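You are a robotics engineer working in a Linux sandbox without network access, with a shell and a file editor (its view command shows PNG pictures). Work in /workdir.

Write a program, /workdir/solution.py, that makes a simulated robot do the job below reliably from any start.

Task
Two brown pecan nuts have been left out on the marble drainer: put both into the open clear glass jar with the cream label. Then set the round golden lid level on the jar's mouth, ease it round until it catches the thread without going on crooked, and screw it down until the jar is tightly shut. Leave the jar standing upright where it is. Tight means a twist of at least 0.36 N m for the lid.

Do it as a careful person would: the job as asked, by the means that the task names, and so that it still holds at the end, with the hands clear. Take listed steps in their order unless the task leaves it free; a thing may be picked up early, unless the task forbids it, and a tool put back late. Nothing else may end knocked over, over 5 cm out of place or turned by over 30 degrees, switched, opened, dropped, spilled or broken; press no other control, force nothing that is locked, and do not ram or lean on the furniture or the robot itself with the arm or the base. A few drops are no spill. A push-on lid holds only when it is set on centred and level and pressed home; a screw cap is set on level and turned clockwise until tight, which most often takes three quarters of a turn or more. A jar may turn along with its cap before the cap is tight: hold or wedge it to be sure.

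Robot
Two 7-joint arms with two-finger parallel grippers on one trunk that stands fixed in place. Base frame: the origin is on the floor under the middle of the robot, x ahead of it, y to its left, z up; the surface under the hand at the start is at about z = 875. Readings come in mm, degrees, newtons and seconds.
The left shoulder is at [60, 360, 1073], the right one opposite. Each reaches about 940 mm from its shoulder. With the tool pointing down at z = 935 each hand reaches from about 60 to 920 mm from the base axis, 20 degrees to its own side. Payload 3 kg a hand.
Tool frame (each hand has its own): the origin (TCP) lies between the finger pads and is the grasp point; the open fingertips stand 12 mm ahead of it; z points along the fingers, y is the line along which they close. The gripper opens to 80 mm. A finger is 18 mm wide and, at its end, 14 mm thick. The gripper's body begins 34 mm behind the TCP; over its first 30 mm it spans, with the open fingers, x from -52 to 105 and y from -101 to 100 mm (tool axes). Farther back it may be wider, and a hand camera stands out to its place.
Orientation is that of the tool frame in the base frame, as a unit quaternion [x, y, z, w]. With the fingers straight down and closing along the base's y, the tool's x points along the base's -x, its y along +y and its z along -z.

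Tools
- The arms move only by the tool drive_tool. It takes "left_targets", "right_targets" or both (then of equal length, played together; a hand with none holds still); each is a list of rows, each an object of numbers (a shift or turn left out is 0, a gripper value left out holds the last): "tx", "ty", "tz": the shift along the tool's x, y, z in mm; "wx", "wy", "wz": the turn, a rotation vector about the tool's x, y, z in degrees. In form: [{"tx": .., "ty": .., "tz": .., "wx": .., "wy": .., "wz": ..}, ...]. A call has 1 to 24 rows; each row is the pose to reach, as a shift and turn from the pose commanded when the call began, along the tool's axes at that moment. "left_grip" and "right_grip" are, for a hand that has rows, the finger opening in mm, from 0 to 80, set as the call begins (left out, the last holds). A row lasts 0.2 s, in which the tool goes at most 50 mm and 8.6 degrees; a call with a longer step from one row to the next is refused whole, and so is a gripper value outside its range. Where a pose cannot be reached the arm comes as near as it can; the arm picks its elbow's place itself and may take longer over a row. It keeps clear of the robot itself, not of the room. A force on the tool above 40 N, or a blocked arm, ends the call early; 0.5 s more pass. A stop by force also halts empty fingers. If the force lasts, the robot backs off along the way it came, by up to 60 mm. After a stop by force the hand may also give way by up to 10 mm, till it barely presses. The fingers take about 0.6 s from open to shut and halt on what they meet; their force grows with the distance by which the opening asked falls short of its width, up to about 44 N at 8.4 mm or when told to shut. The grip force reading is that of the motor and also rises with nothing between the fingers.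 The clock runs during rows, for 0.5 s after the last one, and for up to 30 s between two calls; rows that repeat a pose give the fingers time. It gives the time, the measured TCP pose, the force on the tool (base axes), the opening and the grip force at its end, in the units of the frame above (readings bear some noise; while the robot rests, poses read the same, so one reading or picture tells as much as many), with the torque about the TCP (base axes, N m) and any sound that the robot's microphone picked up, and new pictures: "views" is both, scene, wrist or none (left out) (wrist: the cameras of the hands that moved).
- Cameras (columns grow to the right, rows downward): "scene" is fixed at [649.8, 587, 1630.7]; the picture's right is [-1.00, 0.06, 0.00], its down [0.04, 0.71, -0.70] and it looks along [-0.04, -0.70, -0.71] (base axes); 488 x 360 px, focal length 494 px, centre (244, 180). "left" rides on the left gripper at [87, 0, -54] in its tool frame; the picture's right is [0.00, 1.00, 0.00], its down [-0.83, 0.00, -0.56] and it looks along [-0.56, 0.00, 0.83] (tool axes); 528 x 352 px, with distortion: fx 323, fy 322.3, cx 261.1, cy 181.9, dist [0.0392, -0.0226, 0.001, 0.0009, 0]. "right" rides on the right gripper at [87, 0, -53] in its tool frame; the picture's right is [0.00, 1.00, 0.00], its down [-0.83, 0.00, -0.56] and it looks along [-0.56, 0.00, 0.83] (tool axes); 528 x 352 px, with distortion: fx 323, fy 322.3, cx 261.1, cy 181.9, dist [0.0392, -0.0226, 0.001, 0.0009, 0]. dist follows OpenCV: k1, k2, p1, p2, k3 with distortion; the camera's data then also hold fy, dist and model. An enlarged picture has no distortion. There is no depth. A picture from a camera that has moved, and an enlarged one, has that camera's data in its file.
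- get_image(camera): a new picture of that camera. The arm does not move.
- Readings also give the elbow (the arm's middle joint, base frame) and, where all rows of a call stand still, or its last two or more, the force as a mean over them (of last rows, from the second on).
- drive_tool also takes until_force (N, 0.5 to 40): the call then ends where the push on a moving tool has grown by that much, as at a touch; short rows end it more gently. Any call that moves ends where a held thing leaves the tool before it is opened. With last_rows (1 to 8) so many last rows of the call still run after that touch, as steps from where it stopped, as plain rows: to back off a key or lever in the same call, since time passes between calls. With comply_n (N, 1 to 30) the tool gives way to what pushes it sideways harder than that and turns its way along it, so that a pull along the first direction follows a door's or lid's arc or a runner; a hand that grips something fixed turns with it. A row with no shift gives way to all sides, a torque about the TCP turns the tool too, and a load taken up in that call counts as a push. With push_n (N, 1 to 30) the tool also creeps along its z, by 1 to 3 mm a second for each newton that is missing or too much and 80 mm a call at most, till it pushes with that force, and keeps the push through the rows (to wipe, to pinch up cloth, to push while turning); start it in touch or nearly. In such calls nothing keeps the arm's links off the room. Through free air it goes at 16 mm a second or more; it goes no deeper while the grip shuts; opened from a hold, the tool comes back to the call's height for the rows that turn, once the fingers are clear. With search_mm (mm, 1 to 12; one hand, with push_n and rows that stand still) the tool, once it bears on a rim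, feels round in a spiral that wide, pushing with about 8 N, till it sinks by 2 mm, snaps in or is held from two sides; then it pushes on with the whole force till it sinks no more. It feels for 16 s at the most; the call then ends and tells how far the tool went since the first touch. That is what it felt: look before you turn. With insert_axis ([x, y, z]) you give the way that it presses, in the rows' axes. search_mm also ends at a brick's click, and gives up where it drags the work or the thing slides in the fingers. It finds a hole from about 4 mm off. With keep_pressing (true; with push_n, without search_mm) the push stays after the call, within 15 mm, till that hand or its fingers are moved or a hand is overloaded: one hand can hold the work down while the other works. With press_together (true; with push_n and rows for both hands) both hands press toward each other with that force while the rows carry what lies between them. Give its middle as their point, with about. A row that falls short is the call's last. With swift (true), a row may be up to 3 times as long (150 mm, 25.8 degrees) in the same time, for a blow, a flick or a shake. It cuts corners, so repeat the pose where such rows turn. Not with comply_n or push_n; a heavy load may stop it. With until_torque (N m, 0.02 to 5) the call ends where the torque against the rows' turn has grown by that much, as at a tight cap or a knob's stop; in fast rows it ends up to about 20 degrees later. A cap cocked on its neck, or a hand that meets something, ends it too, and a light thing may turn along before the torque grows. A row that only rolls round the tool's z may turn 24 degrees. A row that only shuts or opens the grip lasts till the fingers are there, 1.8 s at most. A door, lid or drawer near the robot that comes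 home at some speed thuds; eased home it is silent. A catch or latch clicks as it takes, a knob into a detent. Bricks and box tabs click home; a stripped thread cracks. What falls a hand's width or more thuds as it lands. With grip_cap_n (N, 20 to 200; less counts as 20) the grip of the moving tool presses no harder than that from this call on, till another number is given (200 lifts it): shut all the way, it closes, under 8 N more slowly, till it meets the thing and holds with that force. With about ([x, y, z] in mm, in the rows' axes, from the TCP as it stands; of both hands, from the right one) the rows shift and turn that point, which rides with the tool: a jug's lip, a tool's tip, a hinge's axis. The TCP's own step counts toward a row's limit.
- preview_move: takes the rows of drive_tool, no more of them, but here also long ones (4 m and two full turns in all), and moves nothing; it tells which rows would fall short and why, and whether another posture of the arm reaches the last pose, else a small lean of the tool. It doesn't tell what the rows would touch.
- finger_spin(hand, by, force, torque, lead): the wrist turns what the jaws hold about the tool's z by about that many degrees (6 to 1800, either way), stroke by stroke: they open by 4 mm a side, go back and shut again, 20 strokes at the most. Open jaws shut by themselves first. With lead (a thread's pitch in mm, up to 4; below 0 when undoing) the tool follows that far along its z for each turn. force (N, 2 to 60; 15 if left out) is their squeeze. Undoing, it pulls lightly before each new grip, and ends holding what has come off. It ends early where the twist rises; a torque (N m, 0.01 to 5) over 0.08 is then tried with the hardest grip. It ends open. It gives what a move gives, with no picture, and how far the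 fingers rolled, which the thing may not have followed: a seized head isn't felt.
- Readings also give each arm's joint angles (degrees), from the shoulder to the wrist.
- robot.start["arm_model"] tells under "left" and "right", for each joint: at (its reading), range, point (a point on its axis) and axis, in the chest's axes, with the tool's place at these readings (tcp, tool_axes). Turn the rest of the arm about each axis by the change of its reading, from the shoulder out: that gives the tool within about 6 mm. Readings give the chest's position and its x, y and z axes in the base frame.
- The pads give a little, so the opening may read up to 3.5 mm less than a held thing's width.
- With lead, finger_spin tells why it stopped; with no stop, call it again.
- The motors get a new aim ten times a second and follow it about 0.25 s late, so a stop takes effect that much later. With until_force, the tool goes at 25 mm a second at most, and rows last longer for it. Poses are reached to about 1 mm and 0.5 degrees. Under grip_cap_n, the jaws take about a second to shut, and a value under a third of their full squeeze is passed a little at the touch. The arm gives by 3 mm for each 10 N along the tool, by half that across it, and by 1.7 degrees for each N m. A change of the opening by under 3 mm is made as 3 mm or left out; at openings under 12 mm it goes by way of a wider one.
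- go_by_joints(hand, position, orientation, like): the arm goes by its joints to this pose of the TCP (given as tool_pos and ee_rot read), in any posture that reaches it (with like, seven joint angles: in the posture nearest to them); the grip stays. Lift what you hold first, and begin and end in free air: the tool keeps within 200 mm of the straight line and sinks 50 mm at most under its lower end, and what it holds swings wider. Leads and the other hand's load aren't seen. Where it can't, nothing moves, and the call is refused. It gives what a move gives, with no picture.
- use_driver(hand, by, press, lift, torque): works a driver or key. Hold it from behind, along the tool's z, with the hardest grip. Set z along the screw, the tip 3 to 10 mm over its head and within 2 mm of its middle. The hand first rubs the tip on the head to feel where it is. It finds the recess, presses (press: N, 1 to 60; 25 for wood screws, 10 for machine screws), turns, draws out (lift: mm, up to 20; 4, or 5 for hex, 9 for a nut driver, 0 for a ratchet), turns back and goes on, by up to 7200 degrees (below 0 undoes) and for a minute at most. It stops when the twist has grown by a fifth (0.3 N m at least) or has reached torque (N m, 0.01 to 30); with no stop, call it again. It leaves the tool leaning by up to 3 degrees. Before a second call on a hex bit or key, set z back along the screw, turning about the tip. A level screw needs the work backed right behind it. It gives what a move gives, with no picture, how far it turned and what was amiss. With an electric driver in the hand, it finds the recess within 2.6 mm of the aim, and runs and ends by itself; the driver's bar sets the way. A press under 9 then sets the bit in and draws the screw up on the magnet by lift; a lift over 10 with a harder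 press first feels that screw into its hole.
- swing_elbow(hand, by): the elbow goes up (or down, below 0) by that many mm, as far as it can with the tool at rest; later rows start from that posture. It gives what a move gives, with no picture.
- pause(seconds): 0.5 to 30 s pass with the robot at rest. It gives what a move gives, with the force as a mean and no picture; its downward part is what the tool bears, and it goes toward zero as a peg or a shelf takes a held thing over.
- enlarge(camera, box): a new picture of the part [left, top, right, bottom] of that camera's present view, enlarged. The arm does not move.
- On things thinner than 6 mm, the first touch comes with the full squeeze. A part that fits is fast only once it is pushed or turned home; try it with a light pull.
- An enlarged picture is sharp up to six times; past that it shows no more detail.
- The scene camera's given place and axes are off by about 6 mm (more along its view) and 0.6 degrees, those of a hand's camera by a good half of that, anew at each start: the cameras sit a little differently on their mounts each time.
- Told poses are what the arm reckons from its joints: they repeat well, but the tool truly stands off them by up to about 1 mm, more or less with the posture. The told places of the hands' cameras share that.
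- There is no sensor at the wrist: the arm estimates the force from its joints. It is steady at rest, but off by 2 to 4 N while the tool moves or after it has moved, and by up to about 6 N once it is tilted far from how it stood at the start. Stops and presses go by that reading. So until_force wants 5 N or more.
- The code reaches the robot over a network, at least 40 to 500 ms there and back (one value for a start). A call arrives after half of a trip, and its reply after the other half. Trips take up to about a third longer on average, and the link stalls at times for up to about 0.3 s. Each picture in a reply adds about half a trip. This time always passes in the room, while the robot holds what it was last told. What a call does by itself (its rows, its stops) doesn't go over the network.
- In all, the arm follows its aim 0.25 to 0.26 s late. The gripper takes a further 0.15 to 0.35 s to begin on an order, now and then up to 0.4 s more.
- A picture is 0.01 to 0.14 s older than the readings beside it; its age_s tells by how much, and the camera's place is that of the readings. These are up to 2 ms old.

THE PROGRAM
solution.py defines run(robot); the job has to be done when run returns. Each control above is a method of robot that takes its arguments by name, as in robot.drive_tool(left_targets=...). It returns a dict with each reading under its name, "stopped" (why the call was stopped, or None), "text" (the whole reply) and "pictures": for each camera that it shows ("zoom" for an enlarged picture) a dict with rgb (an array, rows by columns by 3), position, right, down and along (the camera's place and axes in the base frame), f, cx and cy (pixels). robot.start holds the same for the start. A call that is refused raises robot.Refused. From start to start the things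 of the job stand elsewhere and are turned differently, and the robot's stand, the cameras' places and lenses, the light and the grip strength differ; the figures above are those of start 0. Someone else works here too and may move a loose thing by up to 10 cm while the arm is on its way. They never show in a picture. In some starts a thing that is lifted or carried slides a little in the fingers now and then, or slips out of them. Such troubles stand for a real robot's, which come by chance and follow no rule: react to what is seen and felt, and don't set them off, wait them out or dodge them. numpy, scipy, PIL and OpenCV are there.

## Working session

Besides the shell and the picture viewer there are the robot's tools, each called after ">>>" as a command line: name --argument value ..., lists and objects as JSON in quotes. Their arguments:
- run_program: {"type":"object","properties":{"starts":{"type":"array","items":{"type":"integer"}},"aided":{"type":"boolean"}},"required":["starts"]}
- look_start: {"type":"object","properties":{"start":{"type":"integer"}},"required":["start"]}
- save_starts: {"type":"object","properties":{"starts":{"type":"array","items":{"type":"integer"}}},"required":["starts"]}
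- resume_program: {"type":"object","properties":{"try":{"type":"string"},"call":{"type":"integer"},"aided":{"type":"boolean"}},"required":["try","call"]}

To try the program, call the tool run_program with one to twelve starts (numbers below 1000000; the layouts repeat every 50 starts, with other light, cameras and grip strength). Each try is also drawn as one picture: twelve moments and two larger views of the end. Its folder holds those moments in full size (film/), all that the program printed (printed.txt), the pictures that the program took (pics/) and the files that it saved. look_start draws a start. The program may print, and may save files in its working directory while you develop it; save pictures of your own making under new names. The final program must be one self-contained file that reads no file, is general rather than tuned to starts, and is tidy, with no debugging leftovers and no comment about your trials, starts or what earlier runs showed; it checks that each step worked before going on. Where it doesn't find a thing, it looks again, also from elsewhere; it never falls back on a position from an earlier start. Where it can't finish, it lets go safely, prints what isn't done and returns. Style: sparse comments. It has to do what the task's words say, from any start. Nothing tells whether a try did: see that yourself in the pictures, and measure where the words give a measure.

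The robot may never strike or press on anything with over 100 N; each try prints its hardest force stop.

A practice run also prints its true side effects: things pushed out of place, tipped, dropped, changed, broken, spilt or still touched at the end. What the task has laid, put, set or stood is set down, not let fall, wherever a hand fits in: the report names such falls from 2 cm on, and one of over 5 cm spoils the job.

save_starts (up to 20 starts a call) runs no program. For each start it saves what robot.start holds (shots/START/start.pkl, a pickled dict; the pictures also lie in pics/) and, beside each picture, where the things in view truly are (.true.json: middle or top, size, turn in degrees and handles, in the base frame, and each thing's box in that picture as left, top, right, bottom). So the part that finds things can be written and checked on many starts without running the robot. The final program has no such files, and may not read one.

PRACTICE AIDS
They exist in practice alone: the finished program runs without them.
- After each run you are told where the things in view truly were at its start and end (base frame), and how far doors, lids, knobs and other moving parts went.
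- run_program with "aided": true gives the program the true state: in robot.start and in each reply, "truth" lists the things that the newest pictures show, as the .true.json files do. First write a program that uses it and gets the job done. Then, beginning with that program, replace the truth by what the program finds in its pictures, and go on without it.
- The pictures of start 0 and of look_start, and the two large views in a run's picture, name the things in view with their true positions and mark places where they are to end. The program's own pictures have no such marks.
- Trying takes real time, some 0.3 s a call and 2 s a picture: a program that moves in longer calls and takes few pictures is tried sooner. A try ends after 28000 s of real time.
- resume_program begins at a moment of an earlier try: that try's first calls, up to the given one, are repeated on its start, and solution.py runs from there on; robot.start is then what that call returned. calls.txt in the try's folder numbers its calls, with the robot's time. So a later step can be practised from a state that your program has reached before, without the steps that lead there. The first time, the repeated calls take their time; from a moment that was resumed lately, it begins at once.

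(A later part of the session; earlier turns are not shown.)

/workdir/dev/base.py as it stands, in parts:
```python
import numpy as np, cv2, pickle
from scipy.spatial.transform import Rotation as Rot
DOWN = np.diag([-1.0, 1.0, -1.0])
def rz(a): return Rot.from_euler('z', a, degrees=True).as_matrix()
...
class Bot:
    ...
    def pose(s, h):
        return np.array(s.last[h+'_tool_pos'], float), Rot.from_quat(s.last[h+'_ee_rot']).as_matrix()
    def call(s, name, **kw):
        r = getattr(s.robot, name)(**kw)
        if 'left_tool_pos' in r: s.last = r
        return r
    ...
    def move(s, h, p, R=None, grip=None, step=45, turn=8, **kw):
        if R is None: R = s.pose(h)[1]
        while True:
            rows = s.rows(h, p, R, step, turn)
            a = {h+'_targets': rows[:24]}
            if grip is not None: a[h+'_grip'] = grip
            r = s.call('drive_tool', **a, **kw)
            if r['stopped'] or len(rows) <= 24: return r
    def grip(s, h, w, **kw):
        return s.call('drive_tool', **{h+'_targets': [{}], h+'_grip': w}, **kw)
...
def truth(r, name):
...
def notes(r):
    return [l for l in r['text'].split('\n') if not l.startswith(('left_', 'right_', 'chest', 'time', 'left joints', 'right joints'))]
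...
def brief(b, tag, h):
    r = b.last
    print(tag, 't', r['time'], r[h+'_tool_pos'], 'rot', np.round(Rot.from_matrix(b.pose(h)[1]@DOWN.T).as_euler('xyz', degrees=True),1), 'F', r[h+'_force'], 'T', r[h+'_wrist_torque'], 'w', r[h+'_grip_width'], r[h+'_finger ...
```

View /tmp/a.png

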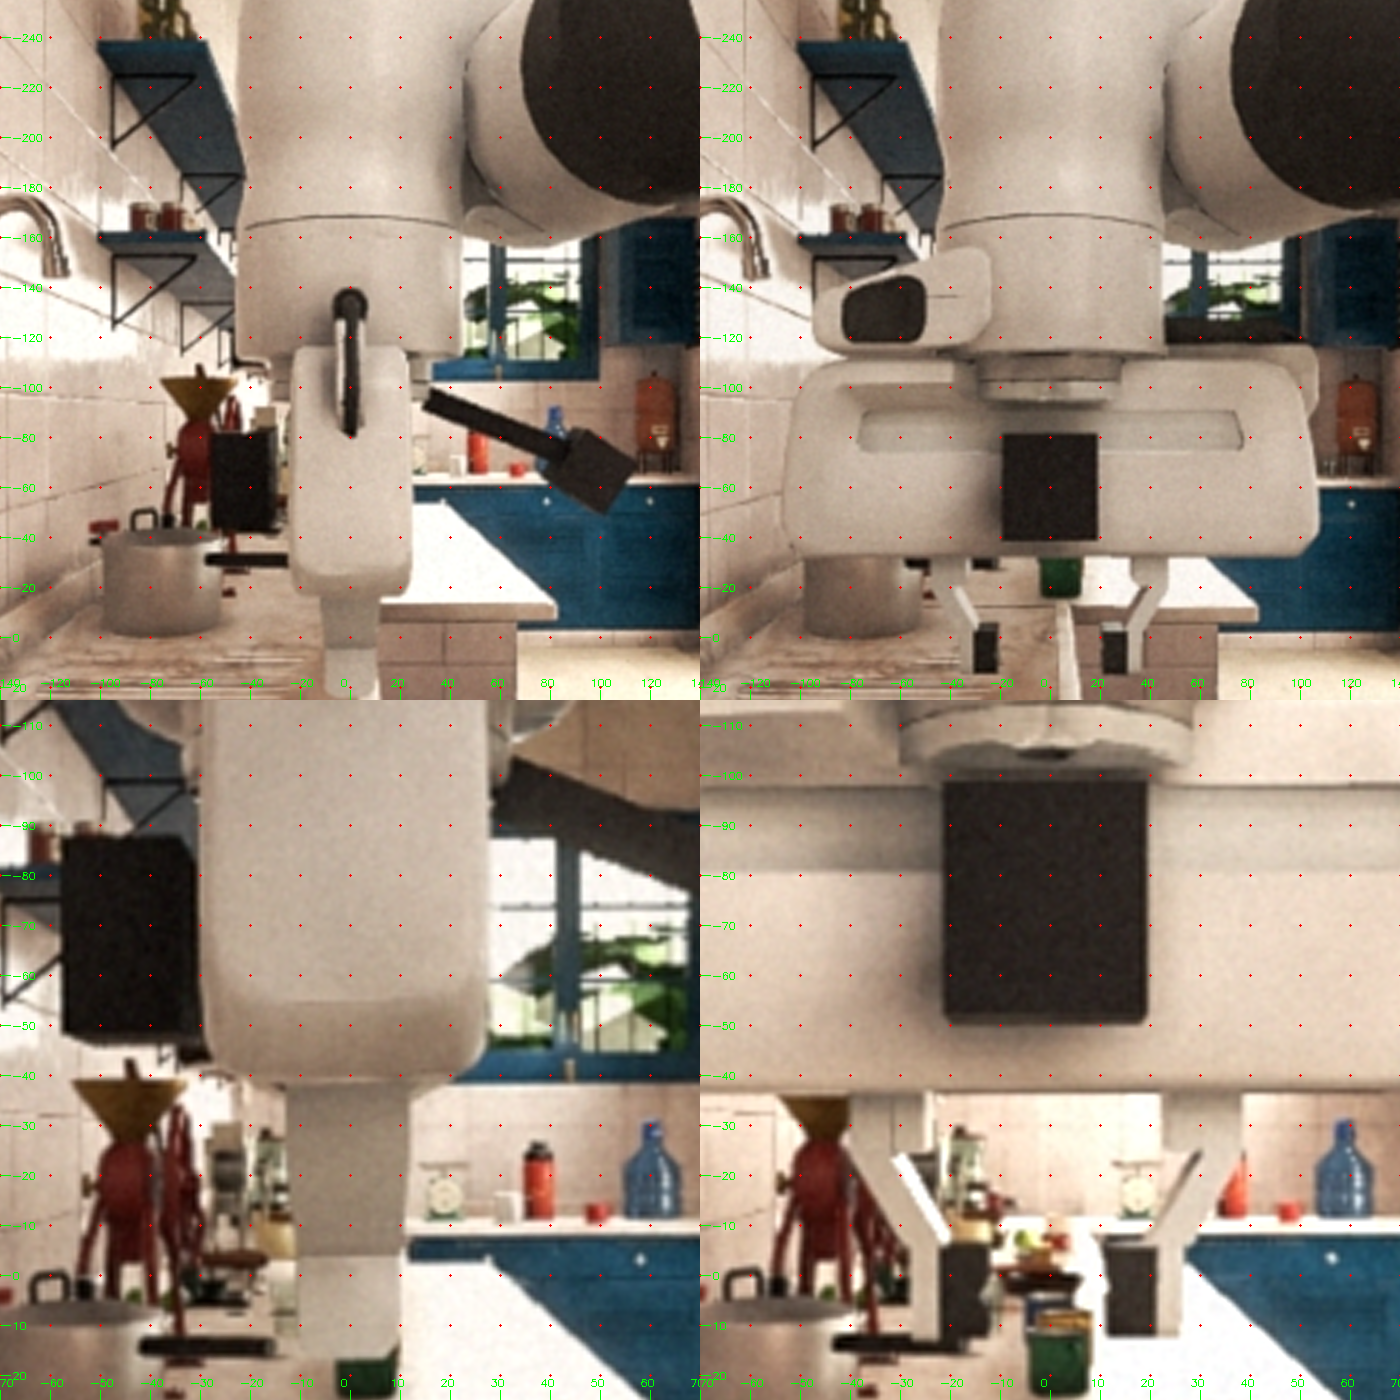

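View /tmp/b.png

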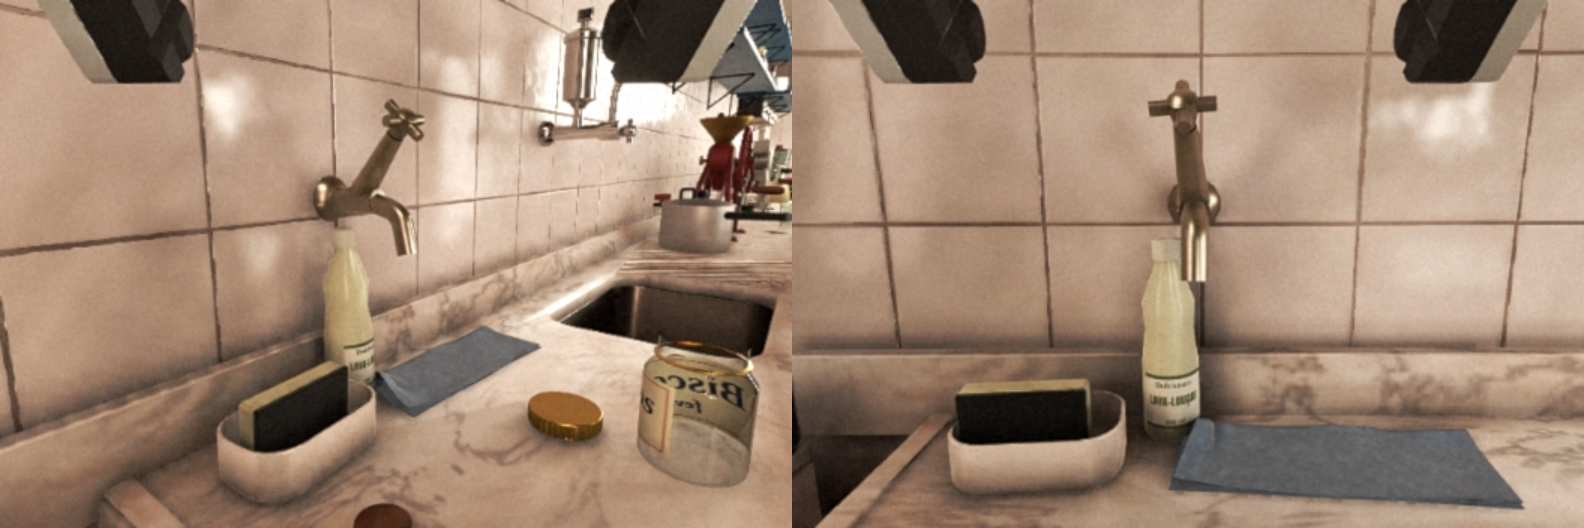

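```bash
cd /workdir; python3 - <<'E'
import pickle,sys,numpy as np,cv2
sys.path.insert(0,'dev'); from cam import *
out=pickle.load(open('runs/005_start5/hand.pkl','rb'))
A,B=out[4][1],out[5][1]
def tri(a,b):
    M=np.zeros((3,3));v=np.zeros(3)
    for pic,(x,y) in ((A,a),(B,(b[0]-792,b[1]))):
        d=ray(pic,[528-x/1.5,352-y/1.5]);d/=np.linalg.norm(d)
        Q=np.eye(3)-np.outer(d,d);M+=Q;v+=Q@pic['position']
    return np.linalg.solve(M,v).round()
o=np.array([650,-70,0])
for n,a,b in [('spout',(407,253),(1194,281)),('handle',(405,122),(1184,101)),('wall',(328,197),(1194,203)),('bottletop',(343,232),(1166,240)),('sponge1',(252,412),(958,395)),('sponge2',(347,368),(1087,392)),('clothFL',(414,416),(1170,489)),('clothFR',(541,345),(1524,508))]:
    print(n,tri(a,b)-o)
E
cat > dev/e3.py <<'E'
def run(robot):
    b = Bot(robot)
    J = np.array(truth(robot.start, 'biscuit jar')[0]['centre'])
    L = np.array(truth(robot.start, 'lid')[0]['centre'])
    h = 'right'
    R = rz(80) @ DOWN
    b.move(h, [L[0], L[1], 1050], R, grip=80)
    b.move(h, [L[0], L[1], 930], R)
    b.move(h, [L[0], L[1], 890], R, step=15); brief(b, 'at lid', h)
    b.grip(h, 0, grip_cap_n=200); brief(b, 'grip', h)
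    r = b.move(h, [L[0], L[1], 1030], R); brief(b, 'lift', h)
    R = rz(200) @ DOWN
    b.move(h, [J[0], J[1], 1020], rz(140)@DOWN)
    r = b.move(h, [J[0], J[1], 1005], R, views='wrist'); brief(b, 'over', h)
    r = b.move(h, [J[0], J[1], 1005], R); brief(b, 'over', h)
    r = b.move(h, [J[0], J[1], 975], R, until_force=6, step=2, views='wrist'); brief(b, 'on', h)
    b.call('drive_tool', right_targets=[{}]*3, push_n=8); brief(b, 'push', h)
    for k in range(9):
        b.call('drive_tool', right_targets=[{'wz': 6*i} for i in range(1, 6)], push_n=8, until_torque=0.5); brief(b, 'turn', h)
    robot.get_image(camera='right')
E
sed -i 's/^import numpy as np, cv2, pickle/import numpy as np, cv2, pickle\nnp.set_printoptions(suppress=True)/' dev/base.py
cat dev/base.py dev/e3.py > solution.py
```

```text
spout [ 141.   69. 1038.]
handle [ 137.   76. 1169.]
wall [ 258.   69. 1090.]
bottletop [ 207.   94. 1058.]
sponge1 [137. 258. 945.]
sponge2 [141. 156. 944.]
clothFL [116.  88. 876.]
clothFR [  97. -175.  876.]
```

>>> run_program --starts '[5]' --aided true

```text
start 5: the program ran to its end; ended at 32 s after 20 calls; force stops 2, the hardest at 55 N; side effects: biscuit jar is still touched; picture: runs/006_start5/film.png
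truly, at the start (base frame, mm): pecan nut middle [585.0, -258.0, 887.0], turned 177.0 degrees; biscuit jar middle [545.0, -76.0, 929.0], turned 46.0 degrees; pecan nut middle [685.0, 156.0, 887.0], turned -135.0 degrees; spare wall tap middle [789.0, 6.0, 1162.0], turned to 0.0 degrees (shut 0.0, open 120.0); sink tap middle [744.0, -562.0, 1176.0], turned to 0.0 degrees (shut 0.0, open 120.0); lid middle [650.0, -70.0, 882.0], turned -90.0 degrees; dish sponge middle [798.0, 135.0, 913.0]
truly, at the end (base frame, mm): biscuit jar middle [547.0, -77.0, 929.0], turned -43.0 degrees; pecan nut middle [685.0, 156.0, 887.0], turned -135.0 degrees; lid middle [650.0, -70.0, 882.0], turned -90.0 degrees; blue sink cloth middle [805.0, -117.0, 877.0], its own corners [[766.0, 18.0, 876.0], [746.0, -240.0, 876.0], [750.0, -241.0, 878.0], [776.0, 15.0, 881.0]], 51% lying open; spare wall tap middle [789.0, 6.0, 1162.0], turned to 0.0 degrees (shut 0.0, open 120.0); dish soap bottle middle [854.0, 21.0, 967.0], turned -80.0 degrees; dish sponge middle [798.0, 135.0, 913.0]; sponge caddy middle [805.0, 125.0, 896.0], turned -86.0 degrees
truly, parts that move: spare wall tap turns from 0 (shut) to 120 (open) degrees: 0 at the start, 0 to 0 on the way, 0 at the end; sink tap turns from 0 (shut) to 120 (open) degrees: 0 at the start, 0 to 0 on the way, 0 at the end
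T [-0.01, -0.05, 0.14] w 0.0 22.6 [('lid', [650.0, -70.0, 882.0], -90.0, 0), ('bis', [544.0, -76.0, 929.0], 46.0, 0)] ['stops so far: 2, the hardest at 55 N']
push t 17.6 [545.3, -75.8, 969.8] rot [  -0.1    0.1 -160. ] F [0.3, -0.7, 1.6] T [0.08, 0.08, 0.23] w 0.0 22.7 [('lid', [650.0, -70.0, 882.0], -90.0, 0), ('bis', [544.0, -76.0, 929.0], 46.0, 0)] ['stops so far: 2, the hardest at 55 N']
turn t 19.1 [545.6, -76.3, 961.9] rot [  0.1  -0.1 169.6] F [0.0, -0.2, 1.9] T [0.11, 0.16, 0.12] w 0.0 22.7 [('lid', [650.0, -70.0, 882.0], -90.0, 0), ('bis', [544.0, -76.0, 929.0], 46.0, 0)] ['stops so far: 2, the hardest at 55 N']
turn t 20.7 [545.1, -76.0, 954.0] rot [  0.    0.  139.9] F [0.3, -1.4, 0.9] T [0.08, 0.13, 0.05] w 0.0 22.5 [('lid', [650.0, -70.0, 882.0], -90.0, 0), ('bis', [545.0, -76.0, 929.0], 45.0, 0)] ['stops so far: 2, the hardest at 55 N']
turn t 22.3 [545.3, -75.4, 948.8] rot [ -0.1   0.1 110. ] F [-0.9, 0.0, 9.6] T [-0.05, 0.35, 0.12] w 0.0 22.9 [('lid', [650.0, -70.0, 882.0], -90.0, 0), ('bis', [545.0, -74.0, 929.0], 41.0, 0)] ['stops so far: 2, the hardest at 55 N']
turn t 23.8 [545.8, -75.3, 948.8] rot [-0.2 -0.  79.6] F [1.6, 0.7, 9.1] T [-0.07, -0.06, -0.12] w 0.0 22.5 [('lid', [650.0, -70.0, 882.0], -90.0, 0), ('bis', [547.0, -74.0, 929.0], 22.0, 0)] ['stops so far: 2, the hardest at 55 N']
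turn t 25.5 [546.2, -75.5, 949.0] rot [ 0.1 -0.  49.7] F [-0.3, -1.0, 8.6] T [0.11, -0.1, -0.04] w 0.0 22.7 [('lid', [650.0, -70.0, 882.0], -90.0, 0), ('bis', [548.0, -75.0, 929.0], 4.0, 0)] ['stops so far: 2, the hardest at 55 N']
turn t 27.0 [545.8, -75.6, 948.9] rot [-0.  -0.2 19.6] F [0.1, 1.1, 8.7] T [0.15, 0.12, 0.13] w 0.0 22.7 [('lid', [650.0, -70.0, 882.0], -90.0, 0), ('bis', [547.0, -75.0, 929.0], -10.0, 0)] ['stops so far: 2, the hardest at 55 N']
turn t 28.7 [545.7, -75.3, 948.9] rot [ -0.1  -0.  -10.3] F [1.2, 0.6, 7.6] T [0.05, 0.16, 0.15] w 0.0 22.6 [('lid', [650.0, -70.0, 882.0], -90.0, 0), ('bis', [547.0, -76.0, 929.0], -19.0, 0)] ['stops so far: 2, the hardest at 55 N']
turn t 30.2 [546.2, -75.7, 948.9] rot [  0.   -0.4 -40.6] F [2.3, 1.2, 9.3] T [-0.05, 0.21, 0.15] w 0.0 23.2 [('lid', [650.0, -70.0, 882.0], -90.0, 0), ('bis', [548.0, -77.0, 929.0], -31.0, 0)] ['stops so far: 2, the hardest at 55 N']
turn t 31.8 [545.4, -75.9, 949.2] rot [ -0.1  -0.1 -70.5] F [-0.5, 0.2, 8.7] T [-0.05, -0.05, 0.1] w 0.0 22.8 [('lid', [650.0, -70.0, 882.0], -90.0, 0), ('bis', [547.0, -77.0, 929.0], -43.0, 0)] ['stops so far: 2, the hardest at 55 N']
```

```bash
cd /workdir; grep -v -E "^(left_|right_|chest|time)" $(ls -d runs/* | tail -1)/printed.txt | cut -c1-330 | head -8
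```

```text
at lid t 5.2 [652.2, -67.6, 943.9] rot [ 4.  -0.2 79.9] F [-0.2, 0.1, -0.7] T [0.07, 0.16, 0.16] w 80.1 0.0 [('lid', [650.0, -70.0, 882.0], -90.0, 0), ('bis', [545.0, -76.0, 929.0], 46.0, 0)] ['stops so far: 2, the hardest at 55 N', 'stopped in row 3 (right hand): the force on the tool passed its limit at 55 N (the reading']
grip t 6.8 [652.7, -68.4, 945.2] rot [ 2.5 -0.1 79.9] F [0.0, -1.2, 2.0] T [0.14, 0.35, 0.13] w 0.0 23.0 [('lid', [650.0, -70.0, 882.0], -90.0, 0), ('bis', [544.0, -76.0, 929.0], 46.0, 0)] ['stops so far: 2, the hardest at 55 N']
lift t 7.7 [650.4, -70.5, 1029.0] rot [ 0.3 -0.4 79.8] F [0.7, -0.2, -0.3] T [-0.15, 0.0, -0.19] w 0.0 22.9 [('lid', [650.0, -70.0, 882.0], -90.0, 0), ('bis', [544.0, -76.0, 929.0], 46.0, 0)] ['stops so far: 2, the hardest at 55 N']
over t 12.1 [544.6, -76.2, 1005.6] rot [  -0.1    0.1 -159.9] F [0.1, -0.2, 0.5] T [-0.03, 0.11, 0.18] w 0.0 23.0 [('lid', [650.0, -70.0, 882.0], -90.0, 0), ('bis', [544.0, -76.0, 929.0], 46.0, 0)] ['stops so far: 2, the hardest at 55 N']
over t 12.8 [544.6, -75.9, 1004.7] rot [  -0.1    0.1 -160. ] F [0.1, -0.4, 0.6] T [-0.04, 0.11, 0.17] w 0.0 22.7 [('lid', [650.0, -70.0, 882.0], -90.0, 0), ('bis', [544.0, -76.0, 929.0], 46.0, 0)] ['stops so far: 2, the hardest at 55 N']
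on t 16.4 [545.0, -75.9, 975.0] rot [  -0.1    0.1 -160. ] F [-0.4, -0.6, 1.3] T [-0.01, -0.05, 0.14] w 0.0 22.6 [('lid', [650.0, -70.0, 882.0], -90.0, 0), ('bis', [544.0, -76.0, 929.0], 46.0, 0)] ['stops so far: 2, the hardest at 55 N']
push t 17.6 [545.3, -75.8, 969.8] rot [  -0.1    0.1 -160. ] F [0.3, -0.7, 1.6] T [0.08, 0.08, 0.23] w 0.0 22.7 [('lid', [650.0, -70.0, 882.0], -90.0, 0), ('bis', [544.0, -76.0, 929.0], 46.0, 0)] ['stops so far: 2, the hardest at 55 N']
turn t 19.1 [545.6, -76.3, 961.9] rot [  0.1  -0.1 169.6] F [0.0, -0.2, 1.9] T [0.11, 0.16, 0.12] w 0.0 22.7 [('lid', [650.0, -70.0, 882.0], -90.0, 0), ('bis', [544.0, -76.0, 929.0], 46.0, 0)] ['stops so far: 2, the hardest at 55 N']
```

```bash
cd /workdir; cat > dev/e3.py <<'E'
def run(robot):
    b = Bot(robot)
    J = np.array(truth(robot.start, 'biscuit jar')[0]['centre'])
    L = np.array(truth(robot.start, 'lid')[0]['centre'])
    h = 'right'
    R = rz(180) @ DOWN
    b.move(h, [L[0]-80, L[1]-80, 1150], rz(90)@DOWN, grip=80)
    b.move(h, [L[0], L[1], 1050], R, views='wrist')
    b.move(h, [L[0], L[1], 930], R)
    b.move(h, [L[0], L[1], 890], R, step=15); brief(b, 'at lid', h)
    b.grip(h, 0, grip_cap_n=200); brief(b, 'grip', h)
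    if b.last['right_grip_width'] < 60: return
    r = b.move(h, [L[0], L[1], 1030], R); brief(b, 'lift', h)
    R = rz(200) @ DOWN
    r = b.move(h, [J[0], J[1], 1020], R)
    r = b.move(h, [J[0], J[1], 1005], R, views='wrist'); brief(b, 'over', h)
    r = b.move(h, [J[0], J[1], 1005], R); brief(b, 'over', h)
    r = b.move(h, [J[0], J[1], 975], R, until_force=6, step=2, views='wrist'); brief(b, 'on', h)
    b.call('drive_tool', right_targets=[{}]*3, push_n=8); brief(b, 'push', h)
    for k in range(9):
        b.call('drive_tool', right_targets=[{'wz': 6*i} for i in range(1, 6)], push_n=8, until_torque=0.5, views='wrist'); brief(b, 'turn', h)
E
cat dev/base.py dev/e3.py > solution.py
cat > dev/last.sh <<'E'
#!/bin/bash
d=$(ls -d /workdir/runs/* | tail -${1:-1} | head -1); echo $d; cut -c1-${2:-300} $d/printed.txt
E
chmod +x dev/last.sh
```

```text
(no output)
```

>>> run_program --starts '[5]' --aided true

```text
start 5: the program ran to its end; ended at 33 s after 20 calls; force stops 0; side effects: biscuit jar/cap is still touched; picture: runs/007_start5/film.png
truly, at the start (base frame, mm): pecan nut middle [585.0, -258.0, 887.0], turned 177.0 degrees; biscuit jar middle [545.0, -76.0, 929.0], turned 46.0 degrees; pecan nut middle [685.0, 156.0, 887.0], turned -135.0 degrees; spare wall tap middle [789.0, 6.0, 1162.0], turned to 0.0 degrees (shut 0.0, open 120.0); sink tap middle [744.0, -562.0, 1176.0], turned to 0.0 degrees (shut 0.0, open 120.0); lid middle [650.0, -70.0, 882.0], turned -90.0 degrees; dish sponge middle [798.0, 135.0, 913.0]
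truly, at the end (base frame, mm): biscuit jar middle [546.0, -76.0, 929.0], turned -69.0 degrees; pecan nut middle [685.0, 156.0, 887.0], turned -135.0 degrees; lid middle [546.0, -76.0, 980.0], turned 21.0 degrees; blue sink cloth middle [805.0, -117.0, 877.0], its own corners [[766.0, 18.0, 876.0], [746.0, -240.0, 876.0], [750.0, -241.0, 878.0], [776.0, 15.0, 881.0]], 51% lying open; spare wall tap middle [789.0, 6.0, 1162.0], turned to 0.0 degrees (shut 0.0, open 120.0); dish soap bottle middle [854.0, 21.0, 967.0], turned -80.0 degrees; dish sponge middle [798.0, 135.0, 913.0]; sponge caddy middle [805.0, 125.0, 896.0], turned -86.0 degrees
truly, parts that move: spare wall tap turns from 0 (shut) to 120 (open) degrees: 0 at the start, 0 to 0 on the way, 0 at the end; sink tap turns from 0 (shut) to 120 (open) degrees: 0 at the start, 0 to 0 on the way, 0 at the end
6.0, 929.0], 46.0, 0)] []
over t 14.2 [545.3, -76.2, 1004.8] rot [  -0.2   -0.1 -160.2] F [0.2, -0.8, 1.4] T [0.11, 0.15, -0.09] w 67.3 29.3 [('lid', [546.0, -76.0, 997.0], -70.0, 0), ('bis', [545.0, -76.0, 929.0], 46.0, 0)] []
on t 16.9 [545.2, -76.1, 989.1] rot [  -0.4   -0.1 -160.1] F [-0.9, -0.3, 1.7] T [-0.02, -0.09, -0.06] w 67.3 28.4 [('lid', [545.0, -76.0, 982.0], -69.0, 1), ('bis', [545.0, -76.0, 929.0], 47.0, 1)] ['stopped in row 11 (right hand): the force on the tool changed by as much as was asked; the']
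push t 18.1 [545.1, -75.8, 989.1] rot [  -0.2    0.  -160.2] F [-2.6, -1.0, 7.6] T [-0.08, -0.04, -0.09] w 67.3 28.8 [('lid', [545.0, -76.0, 982.0], -69.0, 1), ('bis', [545.0, -76.0, 929.0], 47.0, 1)] []
turn t 19.6 [547.2, -76.1, 988.6] rot [ -0.1   0.1 170.4] F [2.0, -0.1, 8.5] T [-0.16, 0.07, 0.12] w 67.3 29.6 [('lid', [547.0, -76.0, 982.0], -99.0, 0), ('bis', [547.0, -76.0, 929.0], 27.0, 0)] []
turn t 21.2 [545.8, -76.5, 988.6] rot [ -0.1   0.2 140.1] F [0.7, -1.7, 9.0] T [0.13, 0.15, 0.22] w 67.3 29.3 [('lid', [546.0, -76.0, 982.0], -129.0, 0), ('bis', [546.0, -76.0, 929.0], 10.0, 0)] []
turn t 22.8 [545.5, -76.5, 988.4] rot [ -0.2   0.1 110.4] F [0.8, -2.4, 5.4] T [-0.02, 0.46, 0.23] w 67.3 28.7 [('lid', [546.0, -76.0, 982.0], -159.0, 0), ('bis', [546.0, -76.0, 929.0], -1.0, 0)] []
turn t 24.4 [545.5, -75.5, 988.0] rot [-0.2 -0.1 80.2] F [-1.5, -2.4, 8.4] T [0.15, -0.02, 0.07] w 67.3 29.0 [('lid', [546.0, -75.0, 981.0], 171.0, 0), ('bis', [546.0, -76.0, 929.0], -17.0, 0)] []
turn t 25.9 [546.0, -75.2, 987.8] rot [-0.  -0.1 50.5] F [0.0, -1.5, 9.2] T [0.14, 0.05, -0.05] w 67.3 29.4 [('lid', [547.0, -75.0, 981.0], 141.0, 0), ('bis', [547.0, -75.0, 929.0], -37.0, 0)] []
turn t 27.5 [546.6, -75.5, 987.5] rot [-0.1 -0.3 20.1] F [2.5, -0.4, 8.7] T [-0.21, 0.12, 0.14] w 67.3 28.7 [('lid', [547.0, -76.0, 981.0], 111.0, 0), ('bis', [547.0, -76.0, 929.0], -42.0, 0)] []
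turn t 29.1 [546.3, -75.2, 987.2] rot [-0.1 -0.2 -9.6] F [1.4, -0.5, 7.3] T [-0.07, 0.13, 0.32] w 67.3 28.5 [('lid', [547.0, -76.0, 981.0], 81.0, 0), ('bis', [547.0, -76.0, 929.0], -49.0, 0)] []
turn t 30.9 [546.0, -75.6, 987.1] rot [  0.   -0.1 -39.9] F [0.8, 0.6, 6.2] T [-0.02, 0.18, 0.32] w 67.3 29.0 [('lid', [546.0, -76.0, 981.0], 51.0, 0), ('bis', [546.0, -76.0, 929.0], -61.0, 0)] []
turn t 32.5 [546.0, -76.0, 986.8] rot [ -0.   -0.2 -69.6] F [0.0, -2.6, 9.0] T [-0.18, 0.08, 0.12] w 67.3 29.2 [('lid', [546.0, -76.0, 980.0], 21.0, 0), ('bis', [546.0, -76.0, 929.0], -69.0, 0)] []
```

```bash
cd /workdir; dev/last.sh | head -9
```

```text
/workdir/runs/007_start5
at lid t 8.3 [649.6, -69.7, 890.4] rot [ -0.1  -0.1 179.9] F [0.3, -0.8, 0.8] T [0.06, 0.32, 0.06] w 80.1 0.1 [('lid', [650.0, -70.0, 882.0], -90.0, 0), ('bis', [545.0, -76.0, 929.0], 46.0, 0)] []
grip t 9.9 [649.6, -70.1, 889.9] rot [ -0.1  -0.1 179.9] F [0.3, -1.0, 0.3] T [0.04, 0.34, 0.08] w 67.3 28.4 [('lid', [650.0, -70.0, 883.0], -90.0, 0), ('bis', [545.0, -76.0, 929.0], 46.0, 0)] []
lift t 11.3 [650.1, -70.4, 1030.1] rot [  0.   -0.2 179.8] F [0.0, -0.9, -0.7] T [0.01, 0.1, 0.0] w 67.3 29.1 [('lid', [650.0, -71.0, 1023.0], -90.0, 0), ('bis', [545.0, -76.0, 929.0], 46.0, 0)] []
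over t 13.4 [544.1, -75.4, 1004.9] rot [   0.5    0.  -160.1] F [0.5, -0.7, 2.2] T [0.12, 0.17, -0.02] w 67.3 28.9 [('lid', [545.0, -76.0, 998.0], -70.0, 1), ('bis', [545.0, -76.0, 929.0], 46.0, 0)] []
over t 14.2 [545.3, -76.2, 1004.8] rot [  -0.2   -0.1 -160.2] F [0.2, -0.8, 1.4] T [0.11, 0.15, -0.09] w 67.3 29.3 [('lid', [546.0, -76.0, 997.0], -70.0, 0), ('bis', [545.0, -76.0, 929.0], 46.0, 0)] []
on t 16.9 [545.2, -76.1, 989.1] rot [  -0.4   -0.1 -160.1] F [-0.9, -0.3, 1.7] T [-0.02, -0.09, -0.06] w 67.3 28.4 [('lid', [545.0, -76.0, 982.0], -69.0, 1), ('bis', [545.0, -76.0, 929.0], 47.0, 1)] ['stopped in row 11 (right hand): the force on the tool changed by as much as was asked; the']
push t 18.1 [545.1, -75.8, 989.1] rot [  -0.2    0.  -160.2] F [-2.6, -1.0, 7.6] T [-0.08, -0.04, -0.09] w 67.3 28.8 [('lid', [545.0, -76.0, 982.0], -69.0, 1), ('bis', [545.0, -76.0, 929.0], 47.0, 1)] []
turn t 19.6 [547.2, -76.1, 988.6] rot [ -0.1   0.1 170.4] F [2.0, -0.1, 8.5] T [-0.16, 0.07, 0.12] w 67.3 29.6 [('lid', [547.0, -76.0, 982.0], -99.0, 0), ('bis', [547.0, -76.0, 929.0], 27.0, 0)] []
```

```bash
cd /workdir; cat runs/007_start5/calls.txt | tr '\n' ';'; cat >> dev/base.py <<'E'
def short(b, tag, h):
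    r = b.last
    l = truth(r, 'lid'); j = truth(r, 'biscuit jar')
    e = Rot.from_matrix(b.pose(h)[1]@DOWN.T).as_euler('xyz', degrees=True)
    print(tag, r[h+'_tool_pos'], 'yaw %.1f' % e[2], 'F', r[h+'_force'], 'Tz', r[h+'_wrist_torque'][2], 'w', r[h+'_grip_width'],
          'lid', [(t['centre'][2], t['yaw'], t['tilt']) for t in l], 'jar', [(t['centre'][:2], t['yaw'], t['tilt']) for t in j], [n[:100] for n in notes(r)])
E
cat > dev/e5.py <<'E'
def run(robot):
    b = Bot(robot); h = 'right'
    for s in range(3):
        b.call('drive_tool', right_targets=[{}]*8, push_n=28); short(b, 'push', h)
        for k in range(5):
            b.call('drive_tool', right_targets=[{'wz': 5*i} for i in range(1, 11)], push_n=28, until_torque=0.8); short(b, 'turn', h)
        b.call('drive_tool', right_targets=[{}]*8, push_n=2); short(b, 'relax', h)
        b.grip(h, 80); short(b, 'open', h)
        b.call('drive_tool', right_targets=[{'wz': -20*i} for i in range(1, 13)]); short(b, 'back', h)
        b.grip(h, 0); short(b, 'shut', h)
E
cat dev/base.py dev/e5.py > solution.py
```

```text
1 3.0 s drive_tool;2 5.9 s drive_tool;3 7.1 s drive_tool;4 8.3 s drive_tool;5 9.9 s drive_tool;6 11.3 s drive_tool;7 12.7 s drive_tool;8 13.4 s drive_tool;9 14.2 s drive_tool;10 16.9 s drive_tool;11 18.1 s drive_tool;12 19.6 s drive_tool;13 21.2 s drive_tool;14 22.8 s drive_tool;15 24.4 s drive_tool;16 25.9 s drive_tool;17 27.5 s drive_tool;18 29.1 s drive_tool;19 30.9 s drive_tool;20 32.5 s drive_tool;
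```

>>> resume_program --try "007_start5" --call 11 --aided true

```text
start 5: the program ran to its end; ended at 89 s after 30 calls; force stops 0; side effects: biscuit jar is still touched; biscuit jar/cap is still touched; picture: runs/008_start5/film.png
truly, at the start (base frame, mm): pecan nut middle [585.0, -258.0, 887.0], turned 177.0 degrees; biscuit jar middle [545.0, -76.0, 929.0], turned 46.0 degrees; pecan nut middle [685.0, 156.0, 887.0], turned -135.0 degrees; spare wall tap middle [789.0, 6.0, 1162.0], turned to 0.0 degrees (shut 0.0, open 120.0); sink tap middle [744.0, -562.0, 1176.0], turned to 0.0 degrees (shut 0.0, open 120.0); lid middle [650.0, -70.0, 882.0], turned -90.0 degrees; dish sponge middle [798.0, 135.0, 913.0]
truly, at the end (base frame, mm): pecan nut middle [585.0, -258.0, 887.0], turned 177.0 degrees; biscuit jar middle [543.0, -75.0, 929.0], turned -84.0 degrees; pecan nut middle [685.0, 156.0, 887.0], turned -135.0 degrees; lid middle [543.0, -75.0, 979.0], turned -90.0 degrees; blue sink cloth middle [805.0, -117.0, 877.0], its own corners [[766.0, 18.0, 876.0], [746.0, -240.0, 876.0], [750.0, -241.0, 878.0], [776.0, 15.0, 881.0]], 51% lying open; spare wall tap middle [789.0, 6.0, 1162.0], turned to 0.0 degrees (shut 0.0, open 120.0); dish soap bottle middle [854.0, 21.0, 967.0], turned -80.0 degrees; dish sponge middle [798.0, 135.0, 913.0]; sponge caddy middle [805.0, 125.0, 896.0], turned -86.0 degrees
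truly, parts that move: spare wall tap turns from 0 (shut) to 120 (open) degrees: 0 at the start, 0 to 0 on the way, 0 at the end; sink tap turns from 0 (shut) to 120 (open) degrees: 0 at the start, 0 to 0 on the way, 0 at the end
[548.2, -75.5, 976.8] yaw 140.8 F [0.9, -3.8, 28.7] Tz 0.44 w 66.6 lid [(979.0, -13.0, 0)] jar [([548.0, -75.0], -8.0, 0)] []
turn [547.7, -75.4, 976.1] yaw 90.5 F [-1.3, -2.8, 27.8] Tz 0.2 w 66.6 lid [(979.0, -64.0, 0)] jar [([548.0, -74.0], -58.0, 0)] []
turn [547.7, -74.6, 976.0] yaw 40.7 F [-1.6, -2.0, 28.5] Tz 0.26 w 66.6 lid [(979.0, -113.0, 0)] jar [([549.0, -74.0], -108.0, 0)] []
turn [548.5, -75.0, 976.0] yaw -9.5 F [-1.6, -3.3, 33.2] Tz 0.14 w 66.6 lid [(979.0, -163.0, 0)] jar [([551.0, -75.0], -157.0, 0)] []
turn [548.3, -76.1, 975.8] yaw -59.4 F [-0.6, -4.0, 31.7] Tz 0.29 w 66.8 lid [(979.0, 148.0, 0)] jar [([550.0, -78.0], 154.0, 0)] []
relax [545.6, -76.1, 975.9] yaw -59.7 F [1.2, -0.5, 2.9] Tz 0.1 w 66.8 lid [(979.0, 147.0, 0)] jar [([547.0, -78.0], 153.0, 0)] []
open [545.3, -75.9, 974.8] yaw -59.7 F [-0.2, 0.0, 0.6] Tz 0.06 w 79.7 lid [(979.0, 148.0, 0)] jar [([547.0, -78.0], 153.0, 0)] []
back [546.1, -76.6, 975.0] yaw -179.5 F [-0.4, -0.7, 0.2] Tz 0.13 w 79.7 lid [(979.0, 148.0, 0)] jar [([547.0, -78.0], 153.0, 0)] []
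shut [545.6, -76.3, 975.4] yaw -179.7 F [0.0, -0.8, 0.1] Tz 0.16 w 67.8 lid [(979.0, 148.0, 0)] jar [([547.0, -76.0], 153.0, 0)] []
push [545.7, -76.2, 975.3] yaw -179.8 F [-9.4, -6.7, 28.4] Tz 0.17 w 67.8 lid [(979.0, 148.0, 0)] jar [([547.0, -76.0], 154.0, 0)] []
turn [548.9, -75.6, 974.6] yaw 130.6 F [2.7, -3.9, 29.5] Tz 0.22 w 67.5 lid [(979.0, 101.0, 0)] jar [([551.0, -77.0], 107.0, 0)] []
turn [547.4, -75.0, 974.0] yaw 80.7 F [0.5, -1.7, 26.1] Tz 0.08 w 67.0 lid [(979.0, 57.0, 0)] jar [([547.0, -80.0], 63.0, 0)] []
turn [548.2, -74.1, 973.3] yaw 30.7 F [-0.1, 0.4, 24.9] Tz 0.31 w 67.2 lid [(979.0, 8.0, 0)] jar [([545.0, -77.0], 14.0, 0)] []
turn [549.5, -76.2, 972.9] yaw -19.3 F [2.4, -3.5, 31.0] Tz 0.16 w 67.2 lid [(979.0, -41.0, 0)] jar [([545.0, -75.0], -35.0, 0)] []
turn [547.0, -75.2, 972.8] yaw -69.4 F [3.5, -2.8, 25.9] Tz 0.13 w 67.5 lid [(979.0, -90.0, 0)] jar [([546.0, -71.0], -84.0, 0)] []
relax [545.8, -75.6, 972.6] yaw -69.9 F [1.4, -0.4, 0.8] Tz -0.03 w 67.5 lid [(979.0, -90.0, 0)] jar [([545.0, -72.0], -84.0, 0)] []
open [545.8, -75.6, 972.5] yaw -69.9 F [0.9, -0.2, 0.7] Tz -0.03 w 79.6 lid [(979.0, -90.0, 0)] jar [([545.0, -72.0], -84.0, 0)] []
back [544.9, -75.7, 972.5] yaw 170.4 F [0.6, -1.1, 1.0] Tz 0.08 w 79.6 lid [(979.0, -89.0, 0)] jar [([544.0, -72.0], -82.0, 0)] []
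shut [545.3, -75.6, 973.8] yaw 170.4 F [-1.4, -1.3, 4.7] Tz 0.14 w 67.2 lid [(979.0, -90.0, 0)] jar [([543.0, -75.0], -84.0, 0)] []
```

```bash
cd /workdir; dev/last.sh | head -22
```

```text
/workdir/runs/008_start5
push [545.6, -75.3, 986.9] yaw -159.7 F [-7.6, -3.2, 27.6] Tz -0.07 w 67.3 lid [(982.0, -69.0, 1)] jar [([545.0, -76.0], 47.0, 1)] []
turn [546.5, -73.2, 986.5] yaw 150.5 F [0.3, 3.1, 23.7] Tz 0.26 w 67.3 lid [(982.0, -119.0, 0)] jar [([546.0, -73.0], 38.0, 0)] []
turn [546.0, -73.6, 985.7] yaw 100.3 F [-5.3, 0.2, 29.7] Tz 0.08 w 67.3 lid [(981.0, -169.0, 0)] jar [([546.0, -73.0], 38.0, 0)] []
turn [545.4, -73.5, 985.1] yaw 50.6 F [-3.9, 1.1, 27.3] Tz 0.16 w 67.3 lid [(980.0, 141.0, 0)] jar [([546.0, -73.0], 38.0, 0)] []
turn [546.1, -72.6, 984.6] yaw 0.3 F [-1.3, 3.8, 27.0] Tz 0.38 w 67.3 lid [(980.0, 91.0, 0)] jar [([547.0, -72.0], 36.0, 0)] []
turn [548.0, -72.3, 984.2] yaw -49.8 F [-0.7, 3.4, 28.1] Tz 0.07 w 67.3 lid [(979.0, 41.0, 0)] jar [([549.0, -73.0], 33.0, 0)] []
relax [545.2, -76.0, 984.2] yaw -49.9 F [-0.2, 0.8, 3.2] Tz 0.04 w 67.3 lid [(980.0, 41.0, 1)] jar [([546.0, -76.0], 33.0, 0)] []
open [544.9, -76.3, 983.2] yaw -49.9 F [0.5, -0.8, 1.0] Tz 0.06 w 80.1 lid [(979.0, 41.0, 0)] jar [([546.0, -76.0], 33.0, 0)] []
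back [545.1, -76.1, 983.4] yaw -169.6 F [0.6, -1.2, 1.1] Tz -0.03 w 80.1 lid [(979.0, 41.0, 0)] jar [([546.0, -76.0], 33.0, 0)] []
shut [545.3, -76.3, 983.4] yaw -169.7 F [0.3, -0.8, 1.3] Tz 0.0 w 67.0 lid [(979.0, 41.0, 0)] jar [([545.0, -76.0], 33.0, 0)] []
push [546.1, -75.8, 980.9] yaw -169.7 F [-6.8, -4.1, 29.4] Tz 0.05 w 67.0 lid [(979.0, 39.0, 0)] jar [([545.0, -76.0], 33.0, 0)] []
turn [548.2, -75.5, 976.8] yaw 140.8 F [0.9, -3.8, 28.7] Tz 0.44 w 66.6 lid [(979.0, -13.0, 0)] jar [([548.0, -75.0], -8.0, 0)] []
turn [547.7, -75.4, 976.1] yaw 90.5 F [-1.3, -2.8, 27.8] Tz 0.2 w 66.6 lid [(979.0, -64.0, 0)] jar [([548.0, -74.0], -58.0, 0)] []
turn [547.7, -74.6, 976.0] yaw 40.7 F [-1.6, -2.0, 28.5] Tz 0.26 w 66.6 lid [(979.0, -113.0, 0)] jar [([549.0, -74.0], -108.0, 0)] []
turn [548.5, -75.0, 976.0] yaw -9.5 F [-1.6, -3.3, 33.2] Tz 0.14 w 66.6 lid [(979.0, -163.0, 0)] jar [([551.0, -75.0], -157.0, 0)] []
turn [548.3, -76.1, 975.8] yaw -59.4 F [-0.6, -4.0, 31.7] Tz 0.29 w 66.8 lid [(979.0, 148.0, 0)] jar [([550.0, -78.0], 154.0, 0)] []
relax [545.6, -76.1, 975.9] yaw -59.7 F [1.2, -0.5, 2.9] Tz 0.1 w 66.8 lid [(979.0, 147.0, 0)] jar [([547.0, -78.0], 153.0, 0)] []
open [545.3, -75.9, 974.8] yaw -59.7 F [-0.2, 0.0, 0.6] Tz 0.06 w 79.7 lid [(979.0, 148.0, 0)] jar [([547.0, -78.0], 153.0, 0)] []
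back [546.1, -76.6, 975.0] yaw -179.5 F [-0.4, -0.7, 0.2] Tz 0.13 w 79.7 lid [(979.0, 148.0, 0)] jar [([547.0, -78.0], 153.0, 0)] []
shut [545.6, -76.3, 975.4] yaw -179.7 F [0.0, -0.8, 0.1] Tz 0.16 w 67.8 lid [(979.0, 148.0, 0)] jar [([547.0, -76.0], 153.0, 0)] []
push [545.7, -76.2, 975.3] yaw -179.8 F [-9.4, -6.7, 28.4] Tz 0.17 w 67.8 lid [(979.0, 148.0, 0)] jar [([547.0, -76.0], 154.0, 0)] []
```

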